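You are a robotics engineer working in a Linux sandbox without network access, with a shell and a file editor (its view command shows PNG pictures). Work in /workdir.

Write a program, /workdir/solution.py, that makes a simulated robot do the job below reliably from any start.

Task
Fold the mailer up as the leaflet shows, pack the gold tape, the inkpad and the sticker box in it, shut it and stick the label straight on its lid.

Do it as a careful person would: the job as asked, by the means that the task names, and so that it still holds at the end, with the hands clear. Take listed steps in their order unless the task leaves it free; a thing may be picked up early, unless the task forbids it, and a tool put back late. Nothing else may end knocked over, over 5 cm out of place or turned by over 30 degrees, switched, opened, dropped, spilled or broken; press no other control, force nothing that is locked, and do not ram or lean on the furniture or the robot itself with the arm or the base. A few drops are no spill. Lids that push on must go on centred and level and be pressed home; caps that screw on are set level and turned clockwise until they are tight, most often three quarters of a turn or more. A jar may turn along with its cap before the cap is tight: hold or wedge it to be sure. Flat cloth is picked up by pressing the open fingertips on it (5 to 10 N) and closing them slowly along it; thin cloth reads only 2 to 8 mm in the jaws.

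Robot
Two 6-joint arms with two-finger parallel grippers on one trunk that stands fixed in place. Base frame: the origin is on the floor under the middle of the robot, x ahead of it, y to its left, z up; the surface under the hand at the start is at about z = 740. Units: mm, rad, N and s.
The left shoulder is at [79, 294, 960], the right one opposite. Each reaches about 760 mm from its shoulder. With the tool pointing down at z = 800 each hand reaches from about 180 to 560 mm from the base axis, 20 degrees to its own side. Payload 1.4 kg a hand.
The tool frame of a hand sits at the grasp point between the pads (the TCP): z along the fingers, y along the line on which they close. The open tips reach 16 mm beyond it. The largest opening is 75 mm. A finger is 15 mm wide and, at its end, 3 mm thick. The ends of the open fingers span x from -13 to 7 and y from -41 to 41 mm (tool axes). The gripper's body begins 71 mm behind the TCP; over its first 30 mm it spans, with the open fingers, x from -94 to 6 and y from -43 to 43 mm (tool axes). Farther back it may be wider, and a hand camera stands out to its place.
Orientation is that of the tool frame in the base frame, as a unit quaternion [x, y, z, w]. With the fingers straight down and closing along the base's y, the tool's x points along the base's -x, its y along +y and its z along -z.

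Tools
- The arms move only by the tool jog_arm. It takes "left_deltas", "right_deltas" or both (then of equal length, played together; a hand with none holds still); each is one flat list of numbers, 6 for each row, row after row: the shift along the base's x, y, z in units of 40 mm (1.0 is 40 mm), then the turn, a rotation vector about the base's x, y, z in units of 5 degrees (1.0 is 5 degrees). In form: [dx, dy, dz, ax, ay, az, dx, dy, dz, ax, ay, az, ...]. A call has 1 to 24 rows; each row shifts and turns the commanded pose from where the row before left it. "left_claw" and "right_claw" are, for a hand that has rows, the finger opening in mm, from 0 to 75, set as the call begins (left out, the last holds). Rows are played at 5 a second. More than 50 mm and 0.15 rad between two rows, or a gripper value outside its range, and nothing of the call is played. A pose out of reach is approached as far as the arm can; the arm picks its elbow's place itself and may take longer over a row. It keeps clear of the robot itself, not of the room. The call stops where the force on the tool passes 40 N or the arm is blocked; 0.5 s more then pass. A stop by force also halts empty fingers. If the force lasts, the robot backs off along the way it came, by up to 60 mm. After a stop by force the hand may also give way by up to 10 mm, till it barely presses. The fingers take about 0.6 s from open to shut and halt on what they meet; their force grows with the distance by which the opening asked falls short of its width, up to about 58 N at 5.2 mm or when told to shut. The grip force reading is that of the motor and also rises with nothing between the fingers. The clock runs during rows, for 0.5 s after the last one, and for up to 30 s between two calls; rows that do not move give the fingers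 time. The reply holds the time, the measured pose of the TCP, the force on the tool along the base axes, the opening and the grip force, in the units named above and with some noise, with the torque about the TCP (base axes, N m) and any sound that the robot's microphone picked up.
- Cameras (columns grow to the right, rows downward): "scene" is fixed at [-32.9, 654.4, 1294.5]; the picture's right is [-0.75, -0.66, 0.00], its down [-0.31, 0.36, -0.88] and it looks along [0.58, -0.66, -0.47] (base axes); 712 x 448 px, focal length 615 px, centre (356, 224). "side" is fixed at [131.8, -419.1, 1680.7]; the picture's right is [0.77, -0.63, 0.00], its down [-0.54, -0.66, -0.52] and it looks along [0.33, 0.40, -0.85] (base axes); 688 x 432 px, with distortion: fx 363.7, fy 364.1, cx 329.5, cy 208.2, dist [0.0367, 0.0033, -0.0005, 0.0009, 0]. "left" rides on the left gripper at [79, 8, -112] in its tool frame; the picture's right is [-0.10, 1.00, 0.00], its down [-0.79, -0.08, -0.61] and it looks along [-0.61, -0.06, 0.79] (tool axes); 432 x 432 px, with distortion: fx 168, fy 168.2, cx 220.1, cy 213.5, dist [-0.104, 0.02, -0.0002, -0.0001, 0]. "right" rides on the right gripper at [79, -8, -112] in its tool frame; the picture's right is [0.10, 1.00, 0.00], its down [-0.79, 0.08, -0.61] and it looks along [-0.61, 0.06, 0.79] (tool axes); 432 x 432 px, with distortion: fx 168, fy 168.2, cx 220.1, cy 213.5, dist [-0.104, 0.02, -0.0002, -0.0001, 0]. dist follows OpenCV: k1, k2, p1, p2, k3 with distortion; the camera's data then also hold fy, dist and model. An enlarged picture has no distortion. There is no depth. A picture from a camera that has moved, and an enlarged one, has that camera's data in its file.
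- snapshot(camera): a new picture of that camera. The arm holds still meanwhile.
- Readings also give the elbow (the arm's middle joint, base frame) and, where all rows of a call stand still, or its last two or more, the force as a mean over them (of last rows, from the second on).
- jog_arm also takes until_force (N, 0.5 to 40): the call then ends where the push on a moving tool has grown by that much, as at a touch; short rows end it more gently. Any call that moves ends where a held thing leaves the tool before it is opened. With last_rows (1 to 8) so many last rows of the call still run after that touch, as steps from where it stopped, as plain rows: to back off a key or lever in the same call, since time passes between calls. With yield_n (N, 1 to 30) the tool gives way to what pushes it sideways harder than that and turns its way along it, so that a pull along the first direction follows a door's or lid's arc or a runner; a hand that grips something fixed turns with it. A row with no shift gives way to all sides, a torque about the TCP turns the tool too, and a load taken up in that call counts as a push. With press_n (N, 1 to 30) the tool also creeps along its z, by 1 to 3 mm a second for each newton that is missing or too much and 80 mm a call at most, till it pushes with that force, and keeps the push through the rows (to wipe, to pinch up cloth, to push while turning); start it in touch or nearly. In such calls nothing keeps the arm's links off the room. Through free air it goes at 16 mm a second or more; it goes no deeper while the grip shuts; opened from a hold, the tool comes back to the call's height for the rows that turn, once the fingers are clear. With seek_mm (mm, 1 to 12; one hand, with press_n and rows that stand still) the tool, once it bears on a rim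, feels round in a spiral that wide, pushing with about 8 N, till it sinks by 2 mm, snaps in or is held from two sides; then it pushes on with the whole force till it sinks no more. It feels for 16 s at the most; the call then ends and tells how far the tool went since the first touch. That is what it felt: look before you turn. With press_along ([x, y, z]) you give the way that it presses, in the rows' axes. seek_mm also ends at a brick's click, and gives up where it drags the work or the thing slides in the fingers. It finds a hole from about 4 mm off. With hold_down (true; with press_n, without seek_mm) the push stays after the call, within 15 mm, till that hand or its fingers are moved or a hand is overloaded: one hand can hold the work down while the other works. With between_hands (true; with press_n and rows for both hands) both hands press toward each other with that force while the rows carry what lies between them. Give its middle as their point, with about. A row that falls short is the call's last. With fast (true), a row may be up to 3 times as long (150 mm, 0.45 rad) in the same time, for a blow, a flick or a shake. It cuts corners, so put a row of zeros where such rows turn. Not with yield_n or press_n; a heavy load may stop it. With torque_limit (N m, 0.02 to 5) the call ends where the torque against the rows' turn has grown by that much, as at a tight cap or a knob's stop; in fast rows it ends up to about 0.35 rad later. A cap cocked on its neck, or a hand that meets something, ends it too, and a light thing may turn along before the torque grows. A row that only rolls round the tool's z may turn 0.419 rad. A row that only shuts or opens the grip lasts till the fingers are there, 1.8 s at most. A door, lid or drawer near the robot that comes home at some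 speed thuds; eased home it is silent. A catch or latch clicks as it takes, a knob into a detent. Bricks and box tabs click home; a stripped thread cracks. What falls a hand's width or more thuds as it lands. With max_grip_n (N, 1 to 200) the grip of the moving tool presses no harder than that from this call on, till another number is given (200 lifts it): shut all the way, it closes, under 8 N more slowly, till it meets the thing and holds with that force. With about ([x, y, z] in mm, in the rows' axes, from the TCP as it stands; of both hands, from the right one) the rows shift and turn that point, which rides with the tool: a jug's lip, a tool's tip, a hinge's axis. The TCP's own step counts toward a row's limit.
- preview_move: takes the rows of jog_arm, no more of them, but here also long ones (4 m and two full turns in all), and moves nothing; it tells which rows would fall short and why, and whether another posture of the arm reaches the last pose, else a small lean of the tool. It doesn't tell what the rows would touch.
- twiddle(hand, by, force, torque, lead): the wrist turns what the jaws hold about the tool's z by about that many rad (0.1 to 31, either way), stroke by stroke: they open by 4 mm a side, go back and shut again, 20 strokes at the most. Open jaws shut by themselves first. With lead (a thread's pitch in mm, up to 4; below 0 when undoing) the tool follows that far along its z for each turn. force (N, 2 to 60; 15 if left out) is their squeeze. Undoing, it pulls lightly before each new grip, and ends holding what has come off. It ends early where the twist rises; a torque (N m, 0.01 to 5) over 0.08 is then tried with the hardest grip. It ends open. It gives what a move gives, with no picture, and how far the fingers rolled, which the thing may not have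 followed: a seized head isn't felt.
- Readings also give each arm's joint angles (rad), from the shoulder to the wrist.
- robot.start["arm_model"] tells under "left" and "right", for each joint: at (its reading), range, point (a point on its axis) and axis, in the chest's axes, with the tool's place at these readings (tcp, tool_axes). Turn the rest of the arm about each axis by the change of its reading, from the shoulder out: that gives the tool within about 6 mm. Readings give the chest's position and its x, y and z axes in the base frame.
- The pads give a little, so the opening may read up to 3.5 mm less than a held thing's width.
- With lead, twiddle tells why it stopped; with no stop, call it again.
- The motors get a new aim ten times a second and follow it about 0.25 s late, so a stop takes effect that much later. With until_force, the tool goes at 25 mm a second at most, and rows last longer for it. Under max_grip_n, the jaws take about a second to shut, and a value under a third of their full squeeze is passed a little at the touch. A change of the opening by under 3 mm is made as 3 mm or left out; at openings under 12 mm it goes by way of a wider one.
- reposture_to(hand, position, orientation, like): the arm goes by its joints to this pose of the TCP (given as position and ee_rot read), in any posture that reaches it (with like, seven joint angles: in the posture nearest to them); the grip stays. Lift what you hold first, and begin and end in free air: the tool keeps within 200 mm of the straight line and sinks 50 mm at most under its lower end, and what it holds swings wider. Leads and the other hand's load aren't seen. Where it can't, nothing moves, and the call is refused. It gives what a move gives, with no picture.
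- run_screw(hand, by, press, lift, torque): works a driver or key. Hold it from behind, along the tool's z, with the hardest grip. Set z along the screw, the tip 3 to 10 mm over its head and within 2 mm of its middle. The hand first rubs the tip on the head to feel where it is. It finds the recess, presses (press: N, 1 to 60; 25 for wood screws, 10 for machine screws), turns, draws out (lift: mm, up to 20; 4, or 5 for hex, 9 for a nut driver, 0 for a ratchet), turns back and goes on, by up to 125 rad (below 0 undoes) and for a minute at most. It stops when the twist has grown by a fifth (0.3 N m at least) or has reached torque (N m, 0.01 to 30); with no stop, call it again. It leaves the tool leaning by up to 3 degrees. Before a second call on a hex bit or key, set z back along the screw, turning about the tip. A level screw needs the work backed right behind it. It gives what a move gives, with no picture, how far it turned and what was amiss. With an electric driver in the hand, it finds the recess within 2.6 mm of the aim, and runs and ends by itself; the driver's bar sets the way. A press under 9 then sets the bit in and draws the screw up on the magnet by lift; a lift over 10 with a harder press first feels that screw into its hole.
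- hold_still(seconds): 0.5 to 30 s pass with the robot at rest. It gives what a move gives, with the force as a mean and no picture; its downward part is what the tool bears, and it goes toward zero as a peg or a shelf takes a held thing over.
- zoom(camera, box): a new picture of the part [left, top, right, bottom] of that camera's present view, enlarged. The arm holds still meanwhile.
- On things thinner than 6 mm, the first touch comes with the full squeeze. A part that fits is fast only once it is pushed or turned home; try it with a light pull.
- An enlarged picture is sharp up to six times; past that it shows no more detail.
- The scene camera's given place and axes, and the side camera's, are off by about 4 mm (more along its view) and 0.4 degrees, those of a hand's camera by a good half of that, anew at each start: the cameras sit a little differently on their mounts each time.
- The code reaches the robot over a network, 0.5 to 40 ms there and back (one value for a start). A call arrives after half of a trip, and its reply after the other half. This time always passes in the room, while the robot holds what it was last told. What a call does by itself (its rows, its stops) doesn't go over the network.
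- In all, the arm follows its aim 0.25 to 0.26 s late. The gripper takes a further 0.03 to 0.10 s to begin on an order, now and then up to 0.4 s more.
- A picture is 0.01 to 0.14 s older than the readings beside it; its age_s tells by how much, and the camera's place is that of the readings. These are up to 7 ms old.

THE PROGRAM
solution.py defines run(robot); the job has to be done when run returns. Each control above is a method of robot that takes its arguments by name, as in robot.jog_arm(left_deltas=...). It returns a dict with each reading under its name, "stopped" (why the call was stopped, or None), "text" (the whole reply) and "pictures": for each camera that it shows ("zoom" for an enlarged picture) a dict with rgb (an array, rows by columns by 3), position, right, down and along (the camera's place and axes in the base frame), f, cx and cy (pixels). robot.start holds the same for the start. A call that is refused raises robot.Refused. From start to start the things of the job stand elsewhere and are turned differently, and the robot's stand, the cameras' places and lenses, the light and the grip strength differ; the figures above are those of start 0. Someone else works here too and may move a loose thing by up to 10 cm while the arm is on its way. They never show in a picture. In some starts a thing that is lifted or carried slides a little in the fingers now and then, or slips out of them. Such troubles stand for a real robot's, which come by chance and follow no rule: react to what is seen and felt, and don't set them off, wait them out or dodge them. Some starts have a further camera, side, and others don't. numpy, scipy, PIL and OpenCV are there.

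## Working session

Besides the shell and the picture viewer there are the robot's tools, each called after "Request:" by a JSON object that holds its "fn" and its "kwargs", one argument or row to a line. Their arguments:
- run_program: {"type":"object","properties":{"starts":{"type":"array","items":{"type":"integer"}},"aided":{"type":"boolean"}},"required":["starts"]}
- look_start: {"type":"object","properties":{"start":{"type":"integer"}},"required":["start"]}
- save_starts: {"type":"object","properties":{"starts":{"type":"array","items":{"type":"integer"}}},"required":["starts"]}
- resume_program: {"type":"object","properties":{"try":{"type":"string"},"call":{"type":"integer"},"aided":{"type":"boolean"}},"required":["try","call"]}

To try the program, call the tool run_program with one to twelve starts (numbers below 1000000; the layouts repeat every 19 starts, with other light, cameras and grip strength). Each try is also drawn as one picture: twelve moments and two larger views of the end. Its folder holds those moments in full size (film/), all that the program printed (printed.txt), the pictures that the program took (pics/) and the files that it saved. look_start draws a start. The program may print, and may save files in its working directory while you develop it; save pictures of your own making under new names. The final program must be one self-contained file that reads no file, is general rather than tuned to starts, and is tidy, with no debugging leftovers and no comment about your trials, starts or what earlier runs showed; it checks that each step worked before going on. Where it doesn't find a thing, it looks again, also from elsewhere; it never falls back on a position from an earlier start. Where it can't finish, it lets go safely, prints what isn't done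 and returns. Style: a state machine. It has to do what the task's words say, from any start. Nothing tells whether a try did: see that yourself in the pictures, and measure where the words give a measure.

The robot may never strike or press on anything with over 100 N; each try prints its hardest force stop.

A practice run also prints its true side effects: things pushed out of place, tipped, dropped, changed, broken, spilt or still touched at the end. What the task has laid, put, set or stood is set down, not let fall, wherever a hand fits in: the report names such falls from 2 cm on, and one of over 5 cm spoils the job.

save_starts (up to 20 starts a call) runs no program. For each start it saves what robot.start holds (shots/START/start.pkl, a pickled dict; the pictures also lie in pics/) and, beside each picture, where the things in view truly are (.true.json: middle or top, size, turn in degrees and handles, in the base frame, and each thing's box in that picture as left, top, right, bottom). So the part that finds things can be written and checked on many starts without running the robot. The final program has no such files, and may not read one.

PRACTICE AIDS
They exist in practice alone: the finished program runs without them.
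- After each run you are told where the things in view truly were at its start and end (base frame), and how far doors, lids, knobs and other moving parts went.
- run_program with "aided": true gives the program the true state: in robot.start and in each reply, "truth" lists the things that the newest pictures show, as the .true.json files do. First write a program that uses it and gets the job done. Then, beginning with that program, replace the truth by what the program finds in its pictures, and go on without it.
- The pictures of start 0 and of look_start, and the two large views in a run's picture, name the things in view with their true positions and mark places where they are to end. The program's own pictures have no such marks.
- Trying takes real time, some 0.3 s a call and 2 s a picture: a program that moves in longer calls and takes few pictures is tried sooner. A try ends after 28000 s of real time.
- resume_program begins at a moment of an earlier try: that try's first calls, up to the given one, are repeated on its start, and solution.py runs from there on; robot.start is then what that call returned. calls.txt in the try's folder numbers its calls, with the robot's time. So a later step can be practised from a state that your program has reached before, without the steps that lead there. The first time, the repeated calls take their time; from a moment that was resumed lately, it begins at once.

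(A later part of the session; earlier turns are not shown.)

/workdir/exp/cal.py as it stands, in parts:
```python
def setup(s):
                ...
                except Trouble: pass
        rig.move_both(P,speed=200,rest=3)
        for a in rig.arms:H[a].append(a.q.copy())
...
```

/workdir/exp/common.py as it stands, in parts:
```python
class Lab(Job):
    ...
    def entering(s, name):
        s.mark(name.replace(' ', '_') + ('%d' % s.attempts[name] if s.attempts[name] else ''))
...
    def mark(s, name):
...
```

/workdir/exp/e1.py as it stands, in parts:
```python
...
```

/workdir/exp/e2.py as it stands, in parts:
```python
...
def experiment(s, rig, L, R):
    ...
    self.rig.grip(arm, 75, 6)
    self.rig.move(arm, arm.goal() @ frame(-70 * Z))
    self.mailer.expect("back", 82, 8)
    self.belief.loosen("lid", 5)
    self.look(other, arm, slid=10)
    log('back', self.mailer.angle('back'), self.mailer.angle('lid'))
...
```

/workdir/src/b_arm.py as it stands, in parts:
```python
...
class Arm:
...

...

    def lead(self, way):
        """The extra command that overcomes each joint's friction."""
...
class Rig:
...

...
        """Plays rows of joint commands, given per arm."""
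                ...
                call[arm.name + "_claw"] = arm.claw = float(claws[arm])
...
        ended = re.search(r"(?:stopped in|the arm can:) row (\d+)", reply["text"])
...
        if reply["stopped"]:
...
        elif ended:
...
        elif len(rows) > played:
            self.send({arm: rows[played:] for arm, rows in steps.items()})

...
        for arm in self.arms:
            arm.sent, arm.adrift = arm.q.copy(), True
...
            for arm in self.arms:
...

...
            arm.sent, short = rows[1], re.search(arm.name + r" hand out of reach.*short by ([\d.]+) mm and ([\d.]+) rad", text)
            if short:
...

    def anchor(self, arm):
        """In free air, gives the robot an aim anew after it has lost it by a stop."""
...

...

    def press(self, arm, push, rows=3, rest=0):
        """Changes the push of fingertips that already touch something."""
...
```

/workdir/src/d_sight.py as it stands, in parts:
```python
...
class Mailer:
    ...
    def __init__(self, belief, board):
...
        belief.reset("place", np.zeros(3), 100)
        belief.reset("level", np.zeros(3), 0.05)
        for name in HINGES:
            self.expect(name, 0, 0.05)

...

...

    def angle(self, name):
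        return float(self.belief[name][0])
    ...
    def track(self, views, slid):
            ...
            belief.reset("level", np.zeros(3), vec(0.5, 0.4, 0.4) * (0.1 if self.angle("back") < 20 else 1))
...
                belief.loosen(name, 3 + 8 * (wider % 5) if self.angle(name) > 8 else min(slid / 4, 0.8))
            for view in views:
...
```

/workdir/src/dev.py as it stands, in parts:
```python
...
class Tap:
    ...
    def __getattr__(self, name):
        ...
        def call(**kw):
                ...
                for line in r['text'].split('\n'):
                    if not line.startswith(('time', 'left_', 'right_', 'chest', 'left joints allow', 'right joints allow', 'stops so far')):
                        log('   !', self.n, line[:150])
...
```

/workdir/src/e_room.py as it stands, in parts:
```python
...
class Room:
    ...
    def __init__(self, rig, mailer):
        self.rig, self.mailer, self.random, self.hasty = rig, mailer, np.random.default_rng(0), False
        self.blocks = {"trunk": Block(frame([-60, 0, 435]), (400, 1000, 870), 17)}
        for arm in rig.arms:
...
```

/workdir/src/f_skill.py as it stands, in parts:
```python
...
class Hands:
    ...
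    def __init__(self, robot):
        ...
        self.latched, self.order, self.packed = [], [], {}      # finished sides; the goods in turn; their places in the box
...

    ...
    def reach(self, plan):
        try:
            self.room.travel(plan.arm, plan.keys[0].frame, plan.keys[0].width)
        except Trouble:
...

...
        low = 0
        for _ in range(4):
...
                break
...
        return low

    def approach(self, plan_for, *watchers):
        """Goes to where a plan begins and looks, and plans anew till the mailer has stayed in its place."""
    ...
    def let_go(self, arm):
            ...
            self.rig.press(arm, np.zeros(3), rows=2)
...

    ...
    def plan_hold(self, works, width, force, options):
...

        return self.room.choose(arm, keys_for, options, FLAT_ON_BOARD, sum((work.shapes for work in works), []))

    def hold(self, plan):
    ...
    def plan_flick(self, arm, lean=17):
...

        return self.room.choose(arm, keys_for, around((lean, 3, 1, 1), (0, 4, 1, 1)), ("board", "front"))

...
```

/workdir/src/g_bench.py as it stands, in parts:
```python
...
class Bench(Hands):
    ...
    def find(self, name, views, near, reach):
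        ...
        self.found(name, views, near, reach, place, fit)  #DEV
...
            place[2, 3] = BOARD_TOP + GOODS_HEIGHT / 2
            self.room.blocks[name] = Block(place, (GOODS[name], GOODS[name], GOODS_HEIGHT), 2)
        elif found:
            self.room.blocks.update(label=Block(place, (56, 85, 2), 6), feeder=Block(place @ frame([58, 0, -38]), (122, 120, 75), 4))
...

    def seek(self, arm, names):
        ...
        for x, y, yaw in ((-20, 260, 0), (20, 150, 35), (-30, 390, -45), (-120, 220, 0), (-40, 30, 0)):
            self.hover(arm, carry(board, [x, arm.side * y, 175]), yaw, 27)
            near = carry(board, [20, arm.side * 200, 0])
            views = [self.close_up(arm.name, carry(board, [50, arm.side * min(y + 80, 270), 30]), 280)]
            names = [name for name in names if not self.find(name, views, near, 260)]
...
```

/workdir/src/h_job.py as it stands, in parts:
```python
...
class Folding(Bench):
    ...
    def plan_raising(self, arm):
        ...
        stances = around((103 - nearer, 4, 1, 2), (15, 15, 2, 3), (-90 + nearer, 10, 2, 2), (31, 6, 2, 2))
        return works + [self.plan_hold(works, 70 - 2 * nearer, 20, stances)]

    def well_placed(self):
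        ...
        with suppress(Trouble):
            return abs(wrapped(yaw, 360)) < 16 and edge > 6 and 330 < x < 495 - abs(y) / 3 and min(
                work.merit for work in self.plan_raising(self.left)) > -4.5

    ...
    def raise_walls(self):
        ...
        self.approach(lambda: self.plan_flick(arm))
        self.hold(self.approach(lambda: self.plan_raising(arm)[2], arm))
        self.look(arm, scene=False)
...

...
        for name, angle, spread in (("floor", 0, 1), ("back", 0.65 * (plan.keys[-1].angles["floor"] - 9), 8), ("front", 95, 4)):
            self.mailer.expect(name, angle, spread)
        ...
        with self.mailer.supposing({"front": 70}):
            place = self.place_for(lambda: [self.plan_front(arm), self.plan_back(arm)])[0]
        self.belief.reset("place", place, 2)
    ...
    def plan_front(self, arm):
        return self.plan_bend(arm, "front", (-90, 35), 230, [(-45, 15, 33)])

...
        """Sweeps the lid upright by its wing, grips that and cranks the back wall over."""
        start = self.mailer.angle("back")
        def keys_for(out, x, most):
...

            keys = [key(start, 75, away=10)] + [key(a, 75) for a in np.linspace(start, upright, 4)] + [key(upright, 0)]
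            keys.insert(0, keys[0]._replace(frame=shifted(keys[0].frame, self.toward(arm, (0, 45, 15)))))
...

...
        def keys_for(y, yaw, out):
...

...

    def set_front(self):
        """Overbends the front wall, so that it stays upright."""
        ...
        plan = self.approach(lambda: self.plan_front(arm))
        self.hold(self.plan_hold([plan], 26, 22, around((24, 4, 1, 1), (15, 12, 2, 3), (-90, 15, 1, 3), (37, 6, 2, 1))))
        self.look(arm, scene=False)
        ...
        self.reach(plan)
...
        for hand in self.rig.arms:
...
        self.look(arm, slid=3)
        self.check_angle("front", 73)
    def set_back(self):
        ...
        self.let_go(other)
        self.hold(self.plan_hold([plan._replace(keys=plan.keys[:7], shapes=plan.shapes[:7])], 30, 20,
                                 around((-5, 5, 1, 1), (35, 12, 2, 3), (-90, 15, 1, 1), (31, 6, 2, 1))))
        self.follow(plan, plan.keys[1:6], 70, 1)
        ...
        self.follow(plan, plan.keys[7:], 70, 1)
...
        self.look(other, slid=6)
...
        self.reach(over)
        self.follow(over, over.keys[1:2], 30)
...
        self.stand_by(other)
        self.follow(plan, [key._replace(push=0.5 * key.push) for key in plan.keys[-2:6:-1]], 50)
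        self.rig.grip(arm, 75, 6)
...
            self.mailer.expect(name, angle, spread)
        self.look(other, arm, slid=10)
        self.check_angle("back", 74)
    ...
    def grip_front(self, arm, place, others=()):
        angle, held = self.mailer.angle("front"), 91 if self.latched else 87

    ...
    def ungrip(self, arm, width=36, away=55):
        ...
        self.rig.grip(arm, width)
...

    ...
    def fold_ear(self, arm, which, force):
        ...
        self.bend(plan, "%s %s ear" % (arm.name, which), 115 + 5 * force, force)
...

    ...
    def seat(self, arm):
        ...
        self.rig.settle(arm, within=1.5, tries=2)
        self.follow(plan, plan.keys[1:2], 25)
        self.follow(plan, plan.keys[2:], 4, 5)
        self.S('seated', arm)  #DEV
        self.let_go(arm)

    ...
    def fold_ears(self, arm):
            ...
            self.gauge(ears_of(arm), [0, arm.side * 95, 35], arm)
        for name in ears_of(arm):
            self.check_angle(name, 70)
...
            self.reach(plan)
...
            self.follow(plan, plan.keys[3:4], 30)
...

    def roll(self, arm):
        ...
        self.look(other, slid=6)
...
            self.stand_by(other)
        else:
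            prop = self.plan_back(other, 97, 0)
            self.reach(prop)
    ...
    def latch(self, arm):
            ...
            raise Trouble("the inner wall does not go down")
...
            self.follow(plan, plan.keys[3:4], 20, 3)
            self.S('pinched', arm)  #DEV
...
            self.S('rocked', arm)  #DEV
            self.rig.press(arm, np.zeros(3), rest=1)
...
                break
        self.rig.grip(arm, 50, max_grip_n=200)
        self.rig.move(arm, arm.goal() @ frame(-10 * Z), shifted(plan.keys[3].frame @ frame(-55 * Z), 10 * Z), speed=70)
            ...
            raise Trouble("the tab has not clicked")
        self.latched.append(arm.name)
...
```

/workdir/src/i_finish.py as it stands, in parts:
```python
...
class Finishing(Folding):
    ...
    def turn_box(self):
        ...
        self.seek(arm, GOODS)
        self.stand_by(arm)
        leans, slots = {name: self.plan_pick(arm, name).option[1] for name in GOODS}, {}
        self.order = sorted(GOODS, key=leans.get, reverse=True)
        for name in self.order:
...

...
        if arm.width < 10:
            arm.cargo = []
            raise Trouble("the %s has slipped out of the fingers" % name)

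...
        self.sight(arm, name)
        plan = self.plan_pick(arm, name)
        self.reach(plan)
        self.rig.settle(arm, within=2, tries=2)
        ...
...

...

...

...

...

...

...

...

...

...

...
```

```bash
cd /workdir && cat > /tmp/p.py <<'E'
exec(open('/workdir/tools/ed.py').read())
# --- rig
s=open('/workdir/src/b_arm.py').read()
a=s.index('        reply, played = self.hear(self.robot.jog_arm(**call)), 24'); b=s.index('    def anchor(')
s=s[:a]+'''        reply = self.hear(self.robot.jog_arm(**call))
        ended = re.search(r"(?:stopped in|the arm can:) row (\\d+)", reply["text"])
        played = min(int(ended[1]) if ended else 24, len(rows))
        if reply["stopped"]:
            self.take_up({arm: steps[arm][played - 1:] if arm in steps else [arm.sent] for arm in self.arms}, reply["stopped"], stops)
        elif ended:
            self.fall_short({arm: [tracks[arm][0], *rows][played - 1:] for arm, rows in steps.items()}, reply["text"])
        elif len(rows) > played:
            self.send({arm: rows[played:] for arm, rows in steps.items()})

    def take_up(self, rest, cause, stops):
        """After a stop both arms have lost their commands. A mere jolt, or card that gives way in the jaws, is passed over."""
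        for arm in self.arms:
            arm.sent, arm.adrift = arm.q.copy(), True
        if stops > 1 or not re.search("left the tool|force on the tool", cause):
            for arm in self.arms:
                arm.give_up()
            raise Trouble("a move was " + cause)
        self.send({arm: [*np.linspace(arm.sent, rows[0], 4)[1:-1], *rows] for arm, rows in rest.items()}, stops=stops + 1)

    def fall_short(self, rest, text):
        """A row out of reach ends a call, and the commands stay as far as they got."""
        for arm, rows in rest.items():
            arm.sent, short = rows[1], re.search(arm.name + r" hand out of reach.*short by ([\\d.]+) mm and ([\\d.]+) rad", text)
            if short:
                step = gap(arm.chain(rows[0])[0], arm.chain(rows[1])[0])
                share = min(1, (float(short[1]) + 200 * float(short[2])) / (step[0] + 200 * step[1] + 1e-6))
                arm.sent, arm.adrift = rows[1] + share * (rows[0] - rows[1]), True
        if max(gap(arm.chain(arm.sent)[0], arm.chain(rows[-1])[0])[0] for arm, rows in rest.items()) > 15:
            for arm in rest:
                arm.give_up()
            raise Trouble("a move was out of reach")

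'''+s[b:]
s=s.replace('def send(self, orders, claws=None, **options):','def send(self, orders, claws=None, stops=0, **options):')
s=s.replace('''    def lead(self, way):''','''    def give_up(self):
        self.aim, self.push, self.lean = self.q.copy(), np.zeros(3), np.zeros(6)

    def lead(self, way):''')
open('/workdir/src/b_arm.py','w').write(s)
put('b','move_both',''); put('b','strive',''); put('b','force_for','')
sub('b','''    def press(self, arm, push''','''    def withdraw(self, arm, distance, up=0, speed=120):
        """Draws a hand back along its fingers, as far as its reach allows."""
        for share in (1, 0.8, 0.6, 0.4, 0.2):
            target = shifted(arm.goal() @ frame(-share * distance * Z), share * up * Z)
            if arm.solve(target, arm.aim) is not None:
                return self.move(arm, target, speed=speed)

    def press(self, arm, push''')
# --- sight
sub('d','''        self.belief, self.board = belief, board
''','''        self.belief, self.board, self.locked = belief, board, set()
''')
sub('d','''    def angle(self, name):''','''    def lock(self, name, angle):
        self.expect(name, angle, 0.3)
        self.locked.add(name)

    def angle(self, name):''')
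sub('d','''            for name in HINGES:
                belief.loosen(name, 3''','''            for name in set(HINGES) - self.locked:
                belief.loosen(name, 3''')
# --- room
sub('e','(400, 1000, 870), 10)','(400, 1000, 870), 17)')
# --- skill
sub('f','''        self.room.travel(plan.arm, plan.keys[0].frame, plan.keys[0].width)
''','''        try:
            self.room.travel(plan.arm, plan.keys[0].frame, plan.keys[0].width)
        except Trouble:
            log('second way:', trace())  #DEV
            self.room.travel(plan.arm, plan.keys[0].frame, plan.keys[0].width, extra=15 * plan.arm.adrift)

    def touch_down(self, plan, key):
        """Lowers the fingertips till something holds them up. Gives how far below a key that takes."""
        low = 0
        for _ in range(4):
            self.follow(plan, [key._replace(frame=shifted(key.frame, -low * Z))], 25, 1)
            sunk = (key.frame - plan.arm.hand())[2, 3]
            if sunk < low - 1:
                break
            low = max(sunk, low) + 2
        if low: log('touch down', round(low, 1))  #DEV
        return low
''')
sub('f','self.rig.move(arm, shifted(arm.goal() @ frame(-12 * Z), 8 * Z))','self.rig.withdraw(arm, 12, 8)')
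# --- bench
sub('g','''        self.follow(plan, plan.keys[1:3], 25, 1)
        self.follow(plan, plan.keys[3:-2], 45, 1)
''','''        self.follow(plan, plan.keys[1:2], 25)
        low = self.touch_down(plan, plan.keys[2])
        self.follow(plan, [key._replace(frame=shifted(key.frame, -low * Z)) for key in plan.keys[3:-2]], 45, 1)
''')
sub('g','''        if fit > SURE and name in GOODS:''','''        found = fit > (0.6 if name in GOODS else 0.8) - 0.15 * (reach < 50)
        if found and name in GOODS:''')
sub('g','        elif fit > SURE:','        elif found:')
sub('g','        return fit > SURE','        return found')
sub('g','carry(board, [x, arm.side * y, 205]), yaw, 18)','carry(board, [x, arm.side * y, 175]), yaw, 27)')
sub('g','min(y + 80, 270), 30]), 300)','min(y + 80, 270), 30]), 280)')
# --- folding
sub('h','312 < x','330 < x')
sub('h','''        self.follow(plan, crank((45, 30), (66, 14), (85, 0), (100, -1)), 70, 1)
''','''        self.follow(plan, crank((45, 30), (68, 12)), 70)
        self.follow(plan, crank((85, 0), (100, -1)), 25, 1)
''')
sub('h','"front", (-83, 30), 230','"front", (-90, 35), 230')
sub('h','def plan_back(self, arm, cranks=4):\n        """Sweeps the lid upright by its wing, grips that and cranks the back wall over."""','def plan_back(self, arm, upright=92, cranks=4):\n        """Sweeps the lid upright by its wing, grips that and cranks the back wall over."""')
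sub('h','np.linspace(start, 92, 4)] + [key(92, 0)]','np.linspace(start, upright, 4)] + [key(upright, 0)]')
sub('h','''        self.bend(plan, "front", 150, 12)
        self.rig.move(arm, arm.goal() @ frame(-40 * Z))
''','''        self.bend(plan, "front", 146, 18)
        self.rig.withdraw(arm, 40)
        for hand in self.rig.arms:
            self.mailer.expect(hand.name + " front ear", -6, 6)
''')
sub('h','''    def set_front(self):''','''    def plan_overbend(self, arm):
        """Presses on the back wall while that leans over the floor."""
        def keys_for(y, yaw, out):
            t = self.against(self.pose(arm, self.spot(arm, "back", {}, 94, y, 0), yaw, 0, out), 0, "back", {})[0]
            return [Key(shifted(t, up * Z), 0, self.toward(arm, push * vec(-0.34, 0, -0.94))) for up, push in ((20, 0), (0, 0), (0, 16))]

        options = around((50, 8, 2, 3), (-70, 20, 2, 2), (15, 5, 2, 3))
        return self.room.choose(arm, keys_for, options, ("back", "lid"), self.room.other(arm))

    def set_front(self):''')
sub('h','''        self.S('cranked')  #DEV
        self.robot.hold_still(seconds=8)
''','''        self.mailer.expect("back", 135, 5)
        self.mailer.expect("lid", 8, 4)
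        self.look(other, slid=6)
        over = self.plan_overbend(other)
        self.reach(over)
        self.follow(over, over.keys[1:2], 30)
        self.rig.press(other, over.keys[2].push, rows=6)
        self.robot.hold_still(seconds=7)
        self.S('overbent', other)  #DEV
        self.stand_by(other)
''')
sub('h','''        self.rig.move(arm, arm.goal() @ frame(-70 * Z))
        self.mailer.expect("back", 82, 8)
        self.belief.loosen("lid", 5)
''','''        self.rig.withdraw(arm, 70)
        for name, angle, spread in (("back", 86, 6), ("lid", 0, 4), ("left back ear", -10, 10), ("right back ear", -10, 10)):
            self.mailer.expect(name, angle, spread)
''')
sub('h','self.rig.move(arm, arm.goal() @ frame(-away * Z))','self.rig.withdraw(arm, away)')
sub('h','self.rig.move(arm, arm.goal() @ frame(-45 * Z))','self.rig.withdraw(arm, 45)')
sub('h','91 if self.latched else 84','91 if self.latched else 87')
sub('h','''        for name in ears_of(arm):
            self.check_angle(name, 70)
''','''        for name in ears_of(arm):
            self.check_angle(name, 70)
        if not self.latched:                                    # bending its ear has pushed the back wall outward
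            plan = self.plan_back(arm, 100, 0)
            self.reach(plan)
            self.follow(plan, plan.keys[1:6], 70, 3)
            self.S('righted', arm)  #DEV
            self.follow(plan, plan.keys[3:4], 30)
            self.rig.withdraw(arm, 60)
            self.mailer.expect("back", 86, 4)
''')
sub('h','''        if self.latched or self.mailer.angle("back") > 86:''','''        log('back %.0f front %.0f' % (self.mailer.angle("back"), self.mailer.angle("front")))  #DEV
        if self.latched or self.mailer.angle("back") > 80:''')
sub('h','self.plan_back(other, 0)','self.plan_back(other, 97, 0)')
sub('h','''        self.follow(plan, plan.keys[2:3], 30)
        self.follow(plan, plan.keys[3:4], 20, 3)
        self.S('pinched', arm)  #DEV
        self.follow(plan, plan.keys[4:], 35, 2, max_grip_n=22)
        self.S('rocked', arm)  #DEV
        self.rig.press(arm, np.zeros(3), rest=1)
''','''        for attempt in range(3):
            self.follow(plan, [plan.keys[2]._replace(frame=plan.keys[2 + bool(attempt)].frame)], 30, max_grip_n=200)
            self.follow(plan, plan.keys[3:4], 20, 3)
            self.S('pinched', arm)  #DEV
            self.follow(plan, plan.keys[4:], 35, 2, max_grip_n=22 + 6 * attempt)
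            self.S('rocked', arm)  #DEV
            self.rig.press(arm, np.zeros(3), rest=1)
            if self.rig.clicks > clicks:
                break
''')
sub('h','''        self.latched.append(arm.name)
''','''        self.latched.append(arm.name)
        for name in (*strip_of(arm), *ears_of(arm)):
            self.mailer.lock(name, 89.5)
''')
# --- finishing
s=open('/workdir/src/i_finish.py').read()
a=s.index('    def pack(self):'); b=s.index('    def lid_key(')
s=s[:a]+'''    def check_hold(self, arm, name):
        if arm.width < 10:
            arm.cargo = []
            raise Trouble("the %s has slipped out of the fingers" % name)

    def pick(self, arm, name):
        self.sight(arm, name)
        plan = self.plan_pick(arm, name)
        self.reach(plan)
        self.rig.settle(arm, within=2, tries=2)
        self.follow(plan, plan.keys[1:2], 35, 1)
        self.rig.grip(arm, 0, 7, max_grip_n=14)
        thing, self.lean = self.room.blocks.pop(name), plan.option[1]
        arm.cargo = [(inverse(plan.keys[1].frame) @ thing.frame, *thing.solid())]
        self.rig.move(arm, plan.keys[2].frame, speed=80)
        log(name, 'width', arm.width, vec(*plan.option))  #DEV
        self.check_hold(arm, name)

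    def lay(self, arm, name):
        slot = self.slot(name, self.packed)
        self.room.travel(arm, self.plan_lay(arm, name, self.lean, slot).keys[0].frame, speed=150)
        self.check_hold(arm, name)
        self.look(arm, slid=3)
        plan = self.plan_lay(arm, name, self.lean, slot)
        self.room.travel(arm, plan.keys[0].frame, speed=60)
        self.rig.settle(arm, within=1.5, tries=2)
        self.rig.move(arm, plan.keys[-1].frame, speed=40, rest=1)
        self.W(arm, 0)  #DEV
        self.check_hold(arm, name)
        place = arm.hand() @ arm.cargo.pop()[0]
        self.room.blocks[name] = Block(place, (GOODS[name], GOODS[name], GOODS_HEIGHT), 2)
        self.rig.grip(arm, GOODS[name] + 12, max_grip_n=200)
        self.rig.move(arm, plan.keys[0].frame, speed=60)
        self.find(name, [self.close_up(arm.name, place[:3, 3], 110)], place[:3, 3], 30)

    def pack(self):
        """Puts the next of the goods in the box."""
        arm, name = self.left, next(name for name in self.order if name not in self.packed)
        if not arm.cargo:
            if name not in self.room.blocks:
                self.peer_in(arm, name) or self.seek(arm, [name])
            if self.is_packed(name):
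                return
            self.pick(arm, name)
        self.lay(arm, name)
        if not self.is_packed(name):
            raise Trouble("the %s is not in the box" % name)

    def peer_in(self, arm, name):
        """Looks for one of the goods in the box."""
        middle = self.mailer.frame[:3, 3]
        self.room.travel(arm, shifted(self.plan_lay(arm, name, 5, 35).keys[0].frame, 25 * Z), 75)
        return self.find(name, [self.close_up(arm.name, middle, 140)], middle, 80)

'''+s[b:]
open('/workdir/src/i_finish.py','w').write(s)
sub('f','self.holder = self.corner = None                        # how the front wall and the label are held','self.holder = self.lean = self.corner = None            # how the front wall, one of the goods and the label are held')
sub('i','''        self.stand_by(arm)
        self.grip_front(other, *self.place_for(lambda: [self.plan_wing(arm)]))
''','''
        def plan_shutting():
            with self.mailer.supposing({"flap": 81, "lid": 7, name: 88}):
                shutting = self.plan_shut(other)
            return [shutting, self.plan_twist(arm)]

        self.stand_by(arm)
        place = self.place_for(lambda: [self.plan_wing(arm)] + (plan_shutting() if arm is self.right else []))[0]
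        with self.mailer.supposing({"place": place}):
            shapes = self.plan_wing(arm).shapes
        self.grip_front(other, place, shapes)
''')
sub('i','''(26 - CARD) / 2 * Y)))
            return keys
''','''(26 - CARD) / 2 * Y)))
            return keys + [keys[-1]._replace(frame=keys[-1].frame @ frame(-55 * Z), push=0 * Z)]
''')
sub('i','self.follow(plan, plan.keys[5:], 60, 1)','self.follow(plan, plan.keys[5:-1], 60, 1)')
sub('i','self.rig.move(other, other.goal() @ frame(-50 * Z))','self.rig.withdraw(other, 50)')
sub('i','self.rig.move(arm, arm.goal() @ frame(-70 * Z), speed=40)','self.rig.withdraw(arm, 70, speed=40)')
sub('i','self.rig.move(other, shifted(other.goal(), 60 * Z))','self.rig.withdraw(other, 0, 60)')
sub('i','''        del self.room.blocks["label"]
''','''        del self.room.blocks["label"]
        arm.cargo = [(inverse(self.on_corner(arm, *self.corner, 0)), *hull((-25, -28, 28, -43, 43), (2, -28, 28, -43, 43)))]
''')
sub('i','''        self.L('open', arm)  #DEV
''','''        arm.cargo = []
        self.L('open', arm)  #DEV
''')
sub('j','''                self.rig.grip(arm, max(arm.width + 12, 30) if arm.width < 50 else arm.claw, max_grip_n=200)
                self.rig.move(arm, shifted(arm.goal() @ frame(-35 * Z), 5 * Z), speed=60)
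''','''                if not arm.cargo:
                    self.rig.grip(arm, max(arm.width + 12, 30) if arm.width < 50 else arm.claw, max_grip_n=200)
                self.rig.withdraw(arm, 35, 5, 60)
''')
sub('src/dev.py',"'right joints allow')","'right joints allow', 'stops so far')")
sub('exp/common.py',"        return name == s.STOP","        return name == s.STOP or sum(s.attempts.values()) - len(+s.attempts) > 4 or s.robot.t > 1500")
sub('tools/dry.py','def send(self,orders,claws=None,**o0):','def send(self,orders,claws=None,stops=0,**o0):')
E
python3 /tmp/p.py && tools/build.py exp/e1.py && N=14 tools/drys.sh 3 4 8 12 11 5; python3 exp/fig.py 2>&1 | tail -8
```

```text
== 3
survey; arrange; placed [411,23,1] edge 10|raise_walls; place [405,-10,0] 5.7|front_wall; back_wall; left_ears; place [405,20,0] 6.0|left_wall; back 86 front 87|left_tab; right_ears; place [380,50,0] 5.3|right_wall; back 88 front 90|right_tab; turn_box; place [405,20,40] 4.9|first_good; inkpad width 40 [29,30,62]|second_good; gold tape width 40 [-8,18,68]|third_good; sticker box width 40 [-1,18,72]|left_wing; place [405,20,0] 6.0|right_wing; place [430,-40,0] 4.7|flap; lid; peel_label; peel lag 0|stick_label; no plan plan_dabs l [(-inf, ('reach', 0), [-80.0, 0.0])] (-25.0, ('aim', 3), [-20.0, 25.0])|
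== 4
survey; arrange; placed [262,-26,1] edge 10|no plan plan_shove l [(-inf, ('reach', 0), [0.0, 0.0])] (-20.0, ('trunk', 3), [180.0, 8.0])|touch down 8|placed [270.2,1.1,-0.2] edge 19|placed [285.2,0.8,8.4] edge 28|no plan plan_shove r [(-inf, ('reach', 0), [87.0, 0.0])] (-7.0, ('trunk', 2), [87.0, 15.0])|placed [310,3.7,-5.9] edge 65|placed [319.9,2.2,-0.2] edge 69|placed [328.6,-2.7,2.5] edge 75|touch down 8.0|placed [324.3,-0.2,-0.6] edge 74|placed [328.5,-2.4,2.4] edge 75|placed [324.1,0.1,-0.8] edge 74|placed [328.3,-2,2.2] edge 75|
== 8
survey; arrange; placed [315,128,0] edge 10|no plan plan_shove r [(-inf, ('reach', 0), [-3.0, 0.0])] (-inf, ('reach', 5), [-183.0, 28.0])|touch down 8|placed [320.7,113.7,-5.4] edge 21|placed [382.9,85.3,-0.2] edge 78|raise_walls; place [405,20,12] 5.7|front_wall; no plan plan_hold r [(-38.0, ('feeder', 5), [24.0, 15.0, -90.0, 37.0])] (-22.0, ('other arm', 5), [24.0, 15.0, -60.0, 37.0])|front wall: the right hand has no room for this|TROUBLE sol.Trouble: the right hand has no room for this set_front:1866 plan_hold:1410 choose:1181|front_wall1; no plan plan_hold r [(-38.0, ('feeder', 5), [24.0, 15.0, -90.0, 37.0])] (-22.0, ('other arm', 5), [24.0, 15.0, -60.0, 37.0])|front_wall2; no plan plan_hold r [(-38.0, ('feeder', 5), [24.0, 15.0, -90.0, 37.0])] (-22.0, ('other arm', 5), [24.0, 15.0, -60.0, 37.0])|Not done: front wall, back wall, left ears, left wall, left tab, right ears, right wall, right tab, turn box, first good, second good, third good, left wing, right wing, flap, lid, peel label, stick l|dry done 200 s; cpu 24|
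== 12
survey; arrange; placed [298,86,10] edge 17|touch down 8|placed [318.6,44.6,-6.1] edge 51|placed [343,32.3,-4] edge 74|raise_walls; place [405,-10,0] 5.7|front_wall; no plan plan_hold r [(-29.0, ('feeder', 5), [24.0, 15.0, -90.0, 37.0])] (-22.0, ('other arm', 5), [24.0, 15.0, -60.0, 37.0])|front wall: the right hand has no room for this|TROUBLE sol.Trouble: the right hand has no room for this set_front:1866 plan_hold:1410 choose:1181|front_wall1; no plan plan_hold r [(-29.0, ('feeder', 5), [24.0, 15.0, -90.0, 37.0])] (-22.0, ('other arm', 5), [24.0, 15.0, -60.0, 37.0])|front_wall2; no plan plan_hold r [(-29.0, ('feeder', 5), [24.0, 15.0, -90.0, 37.0])] (-22.0, ('other arm', 5), [24.0, 15.0, -60.0, 37.0])|Not done: front wall, back wall, left ears, left wall, left tab, right ears, right wall, right tab, turn box, first good, second good, third good, left wing, right wing, flap, lid, peel label, stick l|dry done 200 s; cpu 26|
== 11
survey; arrange; placed [323,-12,3] edge 10|touch down 8|placed [330.2,15.4,1.8] edge 19|raise_walls; place [405,-10,0] 5.7|front_wall; back_wall; left_ears; place [405,20,0] 6.0|left_wall; back 86 front 87|left_tab; right_ears; place [405,50,-12] 5.3|right_wall; back 88 front 90|right_tab; turn_box; place [405,20,40] 6.0|first_good; gold tape width 40 [-9,18,68]|second_good; inkpad width 40 [-34,18,62]|third_good; sticker box width 40 [-8,18,72]|left_wing; place [405,20,0] 6.0|right_wing; place [430,-40,0] 4.7|
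== 5
survey; arrange; placed [455,77,1] edge 10|raise_walls; place [430,20,0] 5.7|front_wall; back_wall; left_ears; place [430,20,0] 5.7|left_wall; back 86 front 87|left_tab; right_ears; place [405,110,0] 4.4|right_wall; back 88 front 90|right_tab; turn_box; place [455,20,40] -0.5|first_good; sticker box width 40 [-8,43,72]|second_good; gold tape width 40 [-6,39,68]|third_good; inkpad width 40 [-28,18,62]|left_wing; place [430,20,0] 5.7|plan grip_front r [66,25] room -1 other arm 4|    near other left [24.  7.] row 0 of 2|right_wing; place [430,-40,0] 4.7|
31 B [2,-6,0] 0.40 M [1,-18,-0] 0.49 L [-16,39,-4] 0.36 g [-2,-17,0] 0.28 i [-2,-14,-0] 0.34 s [-8,-22,1] 0.48 9.7
32 B [2,22,-0] 0.34 M [5,11,1] 0.51 L [5,7,-1] 0.32 g [-142,197,0] 0.16 i [8,20,-5] 0.36 s [10,34,3] 0.54 10.2
33 B [-7,-3,1] 0.37 M [-8,-13,-0] 0.47 L [18,19,-0] 0.29 g [36,66,-0] 0.23 i [24,44,-2] 0.26 s [40,58,1] 0.37 10.6
34 B [6,-2,0] 0.46 M [1,-14,0] 0.59 L [10,-22,0] 0.36 g [6,-13,-0] 0.39 i [6,-5,1] 0.38 s [7,-8,-0] 0.44 9.5
35 B [-2,-4,-1] 0.47 M [-1,-5,-0] 0.58 L [-0,-6,0] 0.41 g [5,-14,-0] 0.34 i [1,-6,0] 0.34 s [3,-13,1] 0.56 9.8
36 B [-3,16,-0] 0.39 M [-2,-15,0] 0.48 L [-2,-1,-2] 0.27 g [-2,-21,0] 0.28 i [-3,-11,0] 0.33 s [2,-17,1] 0.44 9.8
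37 B [-9,1,-2] 0.42 M [4,-3,-0] 0.58 L [4,-2,0] 0.42 g [14,-10,-0] 0.20 i [3,-2,1] 0.37 s [13,-8,1] 0.51 9.4
38 B [5,-10,1] 0.43 M [6,-7,-0] 0.55 L [5,-6,0] 0.31 g [11,-12,-0] 0.33 i [5,1,2] 0.45 s [12,-17,-1] 0.40 9.4
```

```bash
cd /workdir && cat > /tmp/p.py <<'E'
exec(open('/workdir/tools/ed.py').read())
sub('h','330 < x','318 < x')
sub('f','around((lean, 3, 1, 1), (0, 4, 1, 1))','around((lean, 3, lean // 6, 1), (0, 4, 1, 1))')
sub('h','''self.place_for(lambda: [self.plan_front(arm), self.plan_back(arm)])[0]''','''self.place_for(lambda: [self.hold_for_front(self.plan_front(arm)), self.hold_for_back(self.plan_back(arm))])[0]''')
sub('h','''    def plan_overbend(self''','''    def hold_for_front(self, plan):
        return self.plan_hold([plan], 26, 22, around((24, 4, 1, 1), (15, 12, 2, 3), (-90, 15, 1, 3), (37, 6, 2, 1)))

    def hold_for_back(self, plan):
        sweep = plan._replace(keys=plan.keys[:7], shapes=plan.shapes[:7])
        return self.plan_hold([sweep], 30, 14, around((-5, 5, 1, 1), (35, 12, 2, 3), (-90, 15, 1, 1), (31, 6, 2, 1)))

    def plan_overbend(self''')
sub('h','self.hold(self.plan_hold([plan], 26, 22, around((24, 4, 1, 1), (15, 12, 2, 3), (-90, 15, 1, 3), (37, 6, 2, 1))))','self.hold(self.hold_for_front(plan))')
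sub('h','''self.hold(self.plan_hold([plan._replace(keys=plan.keys[:7], shapes=plan.shapes[:7])], 30, 20,
                                 around((-5, 5, 1, 1), (35, 12, 2, 3), (-90, 15, 1, 1), (31, 6, 2, 1))))''','self.hold(self.hold_for_back(plan))')
sub('f','''        return self.room.choose(arm, keys_for, options, FLAT_ON_BOARD, sum((work.shapes for work in works), []))
''','''        plan = self.room.choose(arm, keys_for, options, FLAT_ON_BOARD, sum((work.shapes for work in works), []))
        return plan._replace(merit=min(work.merit for work in (plan, *works)))
''')
sub('h','return works + [self.plan_hold(works, 70 - 2 * nearer, 20, stances)]','return self.plan_hold(works, 70 - 2 * nearer, 20, stances)')
sub('h','''and min(
                work.merit for work in self.plan_raising(self.left)) > -4.5''','''and self.plan_raising(self.left).merit > -4.5''')
sub('h','self.plan_raising(arm)[2]','self.plan_raising(arm)')
sub('i','frame(-55 * Z), push=0 * Z)]','frame(-38 * Z), push=0 * Z)]')
sub('i','''
        def plan_shutting():
            with self.mailer.supposing({"flap": 81, "lid": 7, name: 88}):
                shutting = self.plan_shut(other)
            return [shutting, self.plan_twist(arm)]

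''','')
sub('i','(plan_shutting() if','(self.plan_ending() if')
sub('i','''    def fold_wing(self, arm):''','''    def plan_ending(self):
        """All the work that is done after the box has been moved for the last time."""
        left, right = self.rig.arms
        end, out, _ = self.plan_peel(right, self.room.blocks["label"].frame).option
        with self.mailer.supposing({"flap": 81, "lid": 7, "right wing": 88}):
            works = [self.plan_shut(left)]
        with self.mailer.supposing({"flap": 89, "lid": 89, "right wing": 88}):
            stick = self.plan_stick(right, end, out)
            works += [stick, self.plan_dabs(left, [(3, -5 * end)], stick.shapes[4:])]
        return works + [self.plan_twist(right)]

    def fold_wing(self, arm):''')
sub('i','''        end, out, _ = self.plan_peel(right, self.room.blocks["label"].frame).option
''','')
sub('i','def plan_ending(self):','def plan_ending(self, end, out):')
sub('i','''        place = self.place_for(lambda: [self.plan_wing(arm)] + (self.plan_ending() if arm is self.right else []))[0]''','''        corner = self.plan_peel(self.right, self.room.blocks["label"].frame).option[:2]
        place = self.place_for(lambda: [self.plan_wing(arm)] + (self.plan_ending(*corner) if arm is self.right else []))[0]''')
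sub('i','around((-80, 20, 0, 3), (0, 5, 0, 5)), ("lid",)','around((-80, 20, 0, 3), (8, 8, 1, 3)), ("lid",)')
sub('tools/drys.sh',"'^plan hover","'^touch down\\|^back [0-9]\\|^plan hover")
E
python3 /tmp/p.py && tools/build.py exp/e1.py && N=40 tools/drys.sh 3 4 8 12 15 18 | sed 's/[a-z_]*good; [a-z ]* width 40//g; s/back 8[0-9] front [0-9]*//g; s/left_//g; s/right_//g'
```

```text
== 3
survey; arrange; placed [411,23,1] edge 10|raise_walls; place [380,-10,-12] -5.7|front_wall; back_wall; ears; place [405,20,0] 6.0|wall; |tab; ears; place [380,50,0] 5.3|wall; |tab; turn_box; place [405,20,40] 4.9| [29,30,62]| [-8,18,68]| [-1,18,72]|wing; place [405,20,0] 6.0|wing; place [480,80,-12] 3.1|flap; lid; no plan plan_shut l [(-inf, ('reach', 0), [25.0, 35.0, 72.0])] (-inf, ('reach', 0), [41.0, 40.0, 72.0])|lid: the left hand has no room for this|TROUBLE sol.Trouble: the left hand has no room for this shut:2390 plan_shut:2374 choose:1181|flap1; lid1; no plan plan_shut l [(-inf, ('reach', 0), [25.0, 35.0, 72.0])] (-inf, ('reach', 0), [41.0, 40.0, 72.0])|flap2; lid2; no plan plan_shut l [(-inf, ('reach', 0), [25.0, 35.0, 72.0])] (-inf, ('reach', 0), [41.0, 40.0, 72.0])|Not done: lid, peel label, stick label|dry done 793 s; cpu 131|
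== 4
survey; arrange; placed [262,-26,1] edge 10|no plan plan_shove l [(-inf, ('reach', 0), [0.0, 0.0])] (-20.0, ('trunk', 3), [180.0, 8.0])|placed [270.2,1.1,-0.2] edge 19|placed [285.2,0.8,8.4] edge 28|no plan plan_shove r [(-inf, ('reach', 0), [87.0, 0.0])] (-7.0, ('trunk', 2), [87.0, 15.0])|placed [310,3.7,-5.9] edge 65|placed [319.9,2.2,-0.2] edge 69|raise_walls; place [380,-10,-12] -5.7|front_wall; back_wall; ears; place [405,20,0] 6.0|wall; |tab; ears; place [380,80,12] 4.4|wall; |tab; turn_box; place [405,20,40] 6.0| [-38,18,68]| [-10,18,62]| [-3,18,72]|wing; place [405,20,0] 6.0|wing; place [430,-10,0] 0.6|flap; lid; peel_label; peel lag 0|stick_label; no plan plan_dabs l [(-25.0, ('aim', 3), [-80.0, 8.0])] (-25.0, ('aim', 3), [-20.0, 24.0])|stick label: the left hand has no room for this|TROUBLE sol.Trouble: the left hand has no room for this stick_label:2499 plan_dabs:2485 choose:1181|stick_label1; no plan plan_dabs l [(-25.0, ('aim', 3), [-80.0, 8.0])] (-25.0, ('aim', 3), [-20.0, 24.0])|Not done: stick label|dry done 896 s; cpu 181|
== 8
survey; arrange; placed [315,128,0] edge 10|no plan plan_shove r [(-inf, ('reach', 0), [-3.0, 0.0])] (-inf, ('reach', 5), [-183.0, 28.0])|placed [320.7,113.7,-5.4] edge 21|raise_walls; place [405,110,0] -7.4|front_wall; back_wall; ears; place [405,110,0] 4.4|wall; |tab; ears; place [405,170,-12] -8.1|wall; |tab; plan plan_latch r [-14,36] room -3 card 6|right tab: the right hand cannot reach [365.  77. 774.]|TROUBLE sol.Trouble: the right hand cannot reach [365.  77. 774.] latch:2118 move:431 trace:405|ears1; place [380,50,-12] -6.9|plan plan_bend r [0,0,0] room -6 label 4|plan plan_bend r [0,0,-6] room -5 card 4|wall1; |tab1; turn_box; place [405,20,40] 6.0| [-4,18,68]| [6,18,62]| [19,18,72]|wing; place [405,20,12] 5.7|plan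 grip_front r [66,25] room -2 other arm 4|wing; place [480,80,-12] 3.1|flap; lid; no plan plan_shut l [(-inf, ('reach', 0), [25.0, 35.0, 72.0])] (-inf, ('reach', 0), [41.0, 40.0, 72.0])|lid: the left hand has no room for this|TROUBLE sol.Trouble: the left hand has no room for this shut:2390 plan_shut:2374 choose:1181|flap1; lid1; no plan plan_shut l [(-inf, ('reach', 0), [25.0, 35.0, 72.0])] (-inf, ('reach', 0), [41.0, 40.0, 72.0])|flap2; dry done 860 s; cpu 183|
== 12
survey; arrange; placed [298,86,10] edge 17|placed [318.6,44.6,-6.1] edge 51|raise_walls; place [380,80,0] -6.7|front_wall; back_wall; ears; place [405,80,0] 5.1|wall; |tab; ears; place [405,200,0] 1.7|wall; |tab; plan plan_latch r [-14,36] room -3 card 6|turn_box; place [405,20,40] 4.9| [-14,18,62]| [-8,18,68]| [-39,18,72]|wing; place [405,20,0] 6.0|plan grip_front r [66,25] room -1 other arm 4|wing; place [405,-10,0] -1.9|flap; lid; peel_label; peel lag 0|stick_label; no plan plan_dabs l [(-25.0, ('aim', 2), [-80.0, 8.0])] (-25.0, ('aim', 3), [-20.0, 16.0])|stick label: the left hand has no room for this|TROUBLE sol.Trouble: the left hand has no room for this stick_label:2499 plan_dabs:2485 choose:1181|stick_label1; no plan plan_dabs l [(-25.0, ('aim', 2), [-80.0, 8.0])] (-25.0, ('aim', 3), [-20.0, 16.0])|Not done: stick label|dry done 846 s; cpu 162|
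== 15
survey; arrange; placed [318,72,0] edge 10|placed [323.7,57.7,-5.4] edge 21|raise_walls; place [380,20,-12] -6.0|front_wall; back_wall; ears; place [380,20,-12] 5.3|wall; |tab; ears; place [330,170,12] 0.7|wall; |tab; turn_box; plan plan_pick l [-26,0,62] room -2 card 0|place [405,20,40] 6.0| [-18,18,68]| [-28,18,72]| [-26,18,62]|wing; place [405,20,0] 6.0|plan grip_front r [66,25] room -1 other arm 4|    near other left [22.  6.] row 0 of 2|wing; place [480,80,-12] 1.7|flap; lid; no plan plan_shut l [(-inf, ('reach', 0), [25.0, 35.0, 72.0])] (-inf, ('reach', 0), [41.0, 40.0, 72.0])|lid: the left hand has no room for this|TROUBLE sol.Trouble: the left hand has no room for this shut:2390 plan_shut:2374 choose:1181|flap1; lid1; no plan plan_shut l [(-inf, ('reach', 0), [25.0, 35.0, 72.0])] (-inf, ('reach', 0), [41.0, 40.0, 72.0])|flap2; lid2; no plan plan_shut l [(-inf, ('reach', 0), [25.0, 35.0, 72.0])] (-inf, ('reach', 0), [41.0, 40.0, 72.0])|Not done: lid, peel label, stick label|dry done 814 s; cpu 139|
== 18
survey; arrange; placed [431,55,-14] edge 35|raise_walls; place [405,-40,12] -6.2|front_wall; back_wall; ears; place [405,20,0] 6.0|wall; |tab; ears; place [405,80,0] 5.1|wall; |tab; turn_box; place [430,20,40] 0.0| [41,43,72]| [-27,39,68]| [-46,18,62]|wing; place [405,20,0] 6.0|plan grip_front r [58,30] room -1 other arm 4|    near other left [30.  7.] row 0 of 2|wing; place [480,80,-12] 3.1|flap; lid; no plan plan_shut l [(-inf, ('reach', 0), [25.0, 35.0, 72.0])] (-inf, ('reach', 0), [41.0, 40.0, 72.0])|lid: the left hand has no room for this|TROUBLE sol.Trouble: the left hand has no room for this shut:2390 plan_shut:2374 choose:1181|flap1; lid1; no plan plan_shut l [(-inf, ('reach', 0), [25.0, 35.0, 72.0])] (-inf, ('reach', 0), [41.0, 40.0, 72.0])|flap2;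 lid2; no plan plan_shut l [(-inf, ('reach', 0), [25.0, 35.0, 72.0])] (-inf, ('reach', 0), [41.0, 40.0, 72.0])|Not done: lid, peel label, stick label|dry done 794 s; cpu 120|
```

```bash
cd /workdir && cat > exp/feas.py <<'E'
exec(open('/workdir/tools/env.py').read())
log=lambda *a:0
def fmap(s,title,f,xs=(355,380,405,430,455),ys=(-70,-40,-10,20,50,80),yaws=(-12,0,12)):
    print(title,'y',ys,'yaws',yaws)
    for x in xs:
        row=[]
        for yaw in yaws:
            for y in ys:
                with s.mailer.supposing({'place':(x,y,yaw)}):
                    try: p=f(); row.append('%3.0f'%min(p.merit,9))
                    except Trouble: row.append('  .')
            row.append(' |')
        print(x,''.join(row))
E
cat > /tmp/t.py <<'E'
exec(open('/workdir/exp/feas.py').read())
s,n=load('runs/089_start1/ck_lid.pkl');L,R=s.rig.arms;s.mailer.locked=set()
fmap(s,'shut',lambda:s.plan_shut(L),yaws=(-24,-12,0,12),ys=(-40,-10,20,50))
np.set_printoptions(precision=2);print(L.limits.T)
with s.mailer.supposing({'place':(430,-40,0)}):
    p=s.plan_shut(L);q=None;print(p.option)
    for k in p.keys[3:]: q=L.solve(k.frame,q);print(q)
s,n=load('runs/089_start1/ck_front_wall.pkl');L,R=s.rig.arms
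for f,h in ((s.plan_front,s.hold_for_front),(s.plan_back,s.hold_for_back)):
    w=f(L);p=h(w);s.room.spare(R,p.keys,FLAT_ON_BOARD,w.shapes[:7 if f==s.plan_back else 99]);print(s.belief['place'],w.merit,p.merit,p.option,s.room.tight)
E
python3 /tmp/t.py
```

```text
shut y (-40, -10, 20, 50) yaws (-24, -12, 0, 12)
355   5 -1 -0 -2 |  4  5 -2  . |  4  3  2  1 | -2 -2 -2 -2 |
380   5  3  3  3 |  5  5  2 -8 |  5  5  5  3 |  5  5  5  5 |
405   5  5  5  4 |  5  5  3 -2 |  5  5  4  5 |  5  5  5  5 |
430   .  2  5  5 |  5  5  5  3 |  5  5  5  5 |  5  5  5  5 |
455   .  .  .  . |  4  5  5  5 |  5  5  5  5 |  5  5  5  5 |
[[-2.58 -1.54  0.55 -1.54  0.03 -2.06]
 [ 3.02  2.06  3.05  1.54  3.11  2.06]]
[25. 35. 69.]
[ 0.57  0.66  1.24  0.75  1.09 -1.01]
[ 0.56  0.73  1.15  0.84  1.04 -1.  ]
[ 0.59  0.61  1.39  0.63  1.11 -0.99]
[ 0.68  0.41  1.8   0.22  1.28 -0.99]
[ 0.78  0.32  2.13 -0.19  1.47 -1.03]
[ 0.88  0.36  2.37 -0.65  1.66 -1.11]
[ 0.96  0.58  2.5  -1.18  1.83 -1.25]
[ 1.    0.46  2.64 -1.2   1.87 -1.23]
[402.02  -5.98   0.19] 16.415126750734657 7.958166396088882 [  24.   27. -105.   43.] ('card', 5)
[402.02  -5.98   0.19] 7.039667424317439 5.849687414563434 [ -5.  71. -90.  37.] ('card', 2)
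```

```bash
cd /workdir && cat > /tmp/p.py <<'E'
exec(open('/workdir/tools/ed.py').read())
sub('h','around((24, 4, 1, 1), (15, 12, 2, 3), (-90, 15, 1, 3), (37, 6, 2, 1))','around((24, 4, 1, 1), (27, 12, 3, 2), (-100, 10, 1, 4), (41, 5, 3, 1))')
sub('h','around((-5, 5, 1, 1), (35, 12, 2, 3), (-90, 15, 1, 1), (31, 6, 2, 1))','around((-5, 5, 1, 1), (60, 12, 4, 1), (-90, 15, 1, 1), (35, 6, 3, 1))')
sub('i','''        arm.cargo = []
        self.L('open', arm)  #DEV
''','''        self.L('open', arm)  #DEV
''')
sub('i','''        plan = self.plan_stick(arm, end, out)
        self.follow(plan, plan.keys[1:2], 30)''','''        arm.cargo = []
        plan = self.plan_stick(arm, end, out)
        self.follow(plan, plan.keys[1:2], 30)''')
E
python3 /tmp/p.py; cat > /tmp/t.py <<'E'
exec(open('/workdir/exp/feas.py').read())
s,n=load('runs/089_start1/ck_right_wing.pkl');L,R=s.rig.arms;s.mailer.locked=set();s.mailer.expect('back',88.5,1)
def sup(v,f):
    def g():
        with s.mailer.supposing(v): return f()
    return g
A={"flap": 81, "lid": 7, "right wing": 88};B={"flap": 89, "lid": 89, "right wing": 88}
def show(n,f):
    s.room.hasty=False
    with s.mailer.supposing({'place':(405,20,0)}): p=f(); print(n,p.option,round(p.merit,1))
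    s.room.hasty=True; fmap(s,n,f,xs=(380,405,430),ys=(-10,20,50,80,110))
for n,f in (('wing',lambda:s.plan_wing(R)),('twist',lambda:s.plan_twist(R)),('shut',sup(A,lambda:s.plan_shut(L))),('stick',sup(B,lambda:s.plan_stick(R,1,20))),('dab',sup(B,lambda:s.plan_dabs(L,[(3,-5)],s.plan_stick(R,1,20).shapes[4:])))): show(n,f)
s,n=load('runs/089_start1/ck_front_wall.pkl');L,R=s.rig.arms
show('hf',lambda:s.hold_for_front(s.plan_front(L)));show('hb',sup({'front':86},lambda:s.hold_for_back(s.plan_back(L))))
s.mailer.expect('back',47,1);show('hf',lambda:s.hold_for_front(s.plan_front(L)))
E
python3 /tmp/t.py | grep -v yaws
```

```text
wing [ 50. 154.  82.] 15.2
380   9  9  9  9  9 |  9  9  9  9  9 |  9  9  9  9  9 |
405   9  9  9  9  9 |  9  9  9  9  9 |  9  9  9  9  9 |
430   9  9  9  9  9 |  9  9  9  9  9 |  9  9  9  9  9 |
twist [40. 36. 75.] 9.3
380   . -6  2  9  7 |  .  . -6  1  9 |  .  .  . -2  5 |
405   . -3  5  9  9 |  .  . -2  5  9 |  .  . -4  2  . |
430   .  1  8  4  7 |  . -4  2  9  9 |  . -4  .  .  . |
shut [25. 25. 69.] 0.4
380   .  .  .  .  . |  .  .  .  .  . |  .  .  .  .  . |
405   .  .  .  .  . |  .  .  .  .  . |  .  .  .  .  . |
430   .  .  .  .  . |  .  .  .  .  . |  7  3 -6  .  . |
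stick [26.] 6.4
380   7  7  7  7  7 |  9  9  9  9  9 |  9  9  9  9  9 |
405   9  9  9  9  9 |  6  6  6  6  6 |  6  6  6  6  6 |
430   9  9  9  9  9 |  9  9  9  9  9 |  9  9  9  9  9 |
dab [-80.   0.] 6.3
380   2  3  3  3  3 |  0 -0 -0 -0 -0 | -0 -0 -0 -1 -0 |
405   5  6  5  5  5 |  5  6  6  6  6 |  6  6  7  7  6 |
430   4  9  9  9  9 |  4  8  9  9  9 |  7  8  9  9  9 |
hf [  24.   39. -100.   41.] 12.1
380   6  6  6  6  6 |  6  6  6  6  6 | -2 -2 -2 -2 -2 |
405   6  6  6  6  6 |  6  6  6  6  6 |  6  6  6  6  6 |
430   6  6  6  6  6 |  5  6  6  6  6 |  5  6  6  5  5 |
hb [ -5.  72. -90.  35.] 4.3
380   4  7  6  4  5 |  4  5 -2 -7  . |  8  4  1  .  . |
405   .  .  . -6 -4 |  7  4  5  2 -1 |  8  8  4 -1  . |
430   .  .  .  .  . |  7  7  4  7  7 |  8  8  4  6  1 |
hf [  24.   39. -100.   41.] 12.1
380   6  6  6  6  6 |  6  6  6  6  6 | -2 -2 -2 -2 -2 |
405   6  6  6  6  6 |  6  6  6  6  6 |  6  6  6  6  6 |
430   6  6  6  6  6 |  5  6  6  6  6 |  5  6  6  5  5 |
```

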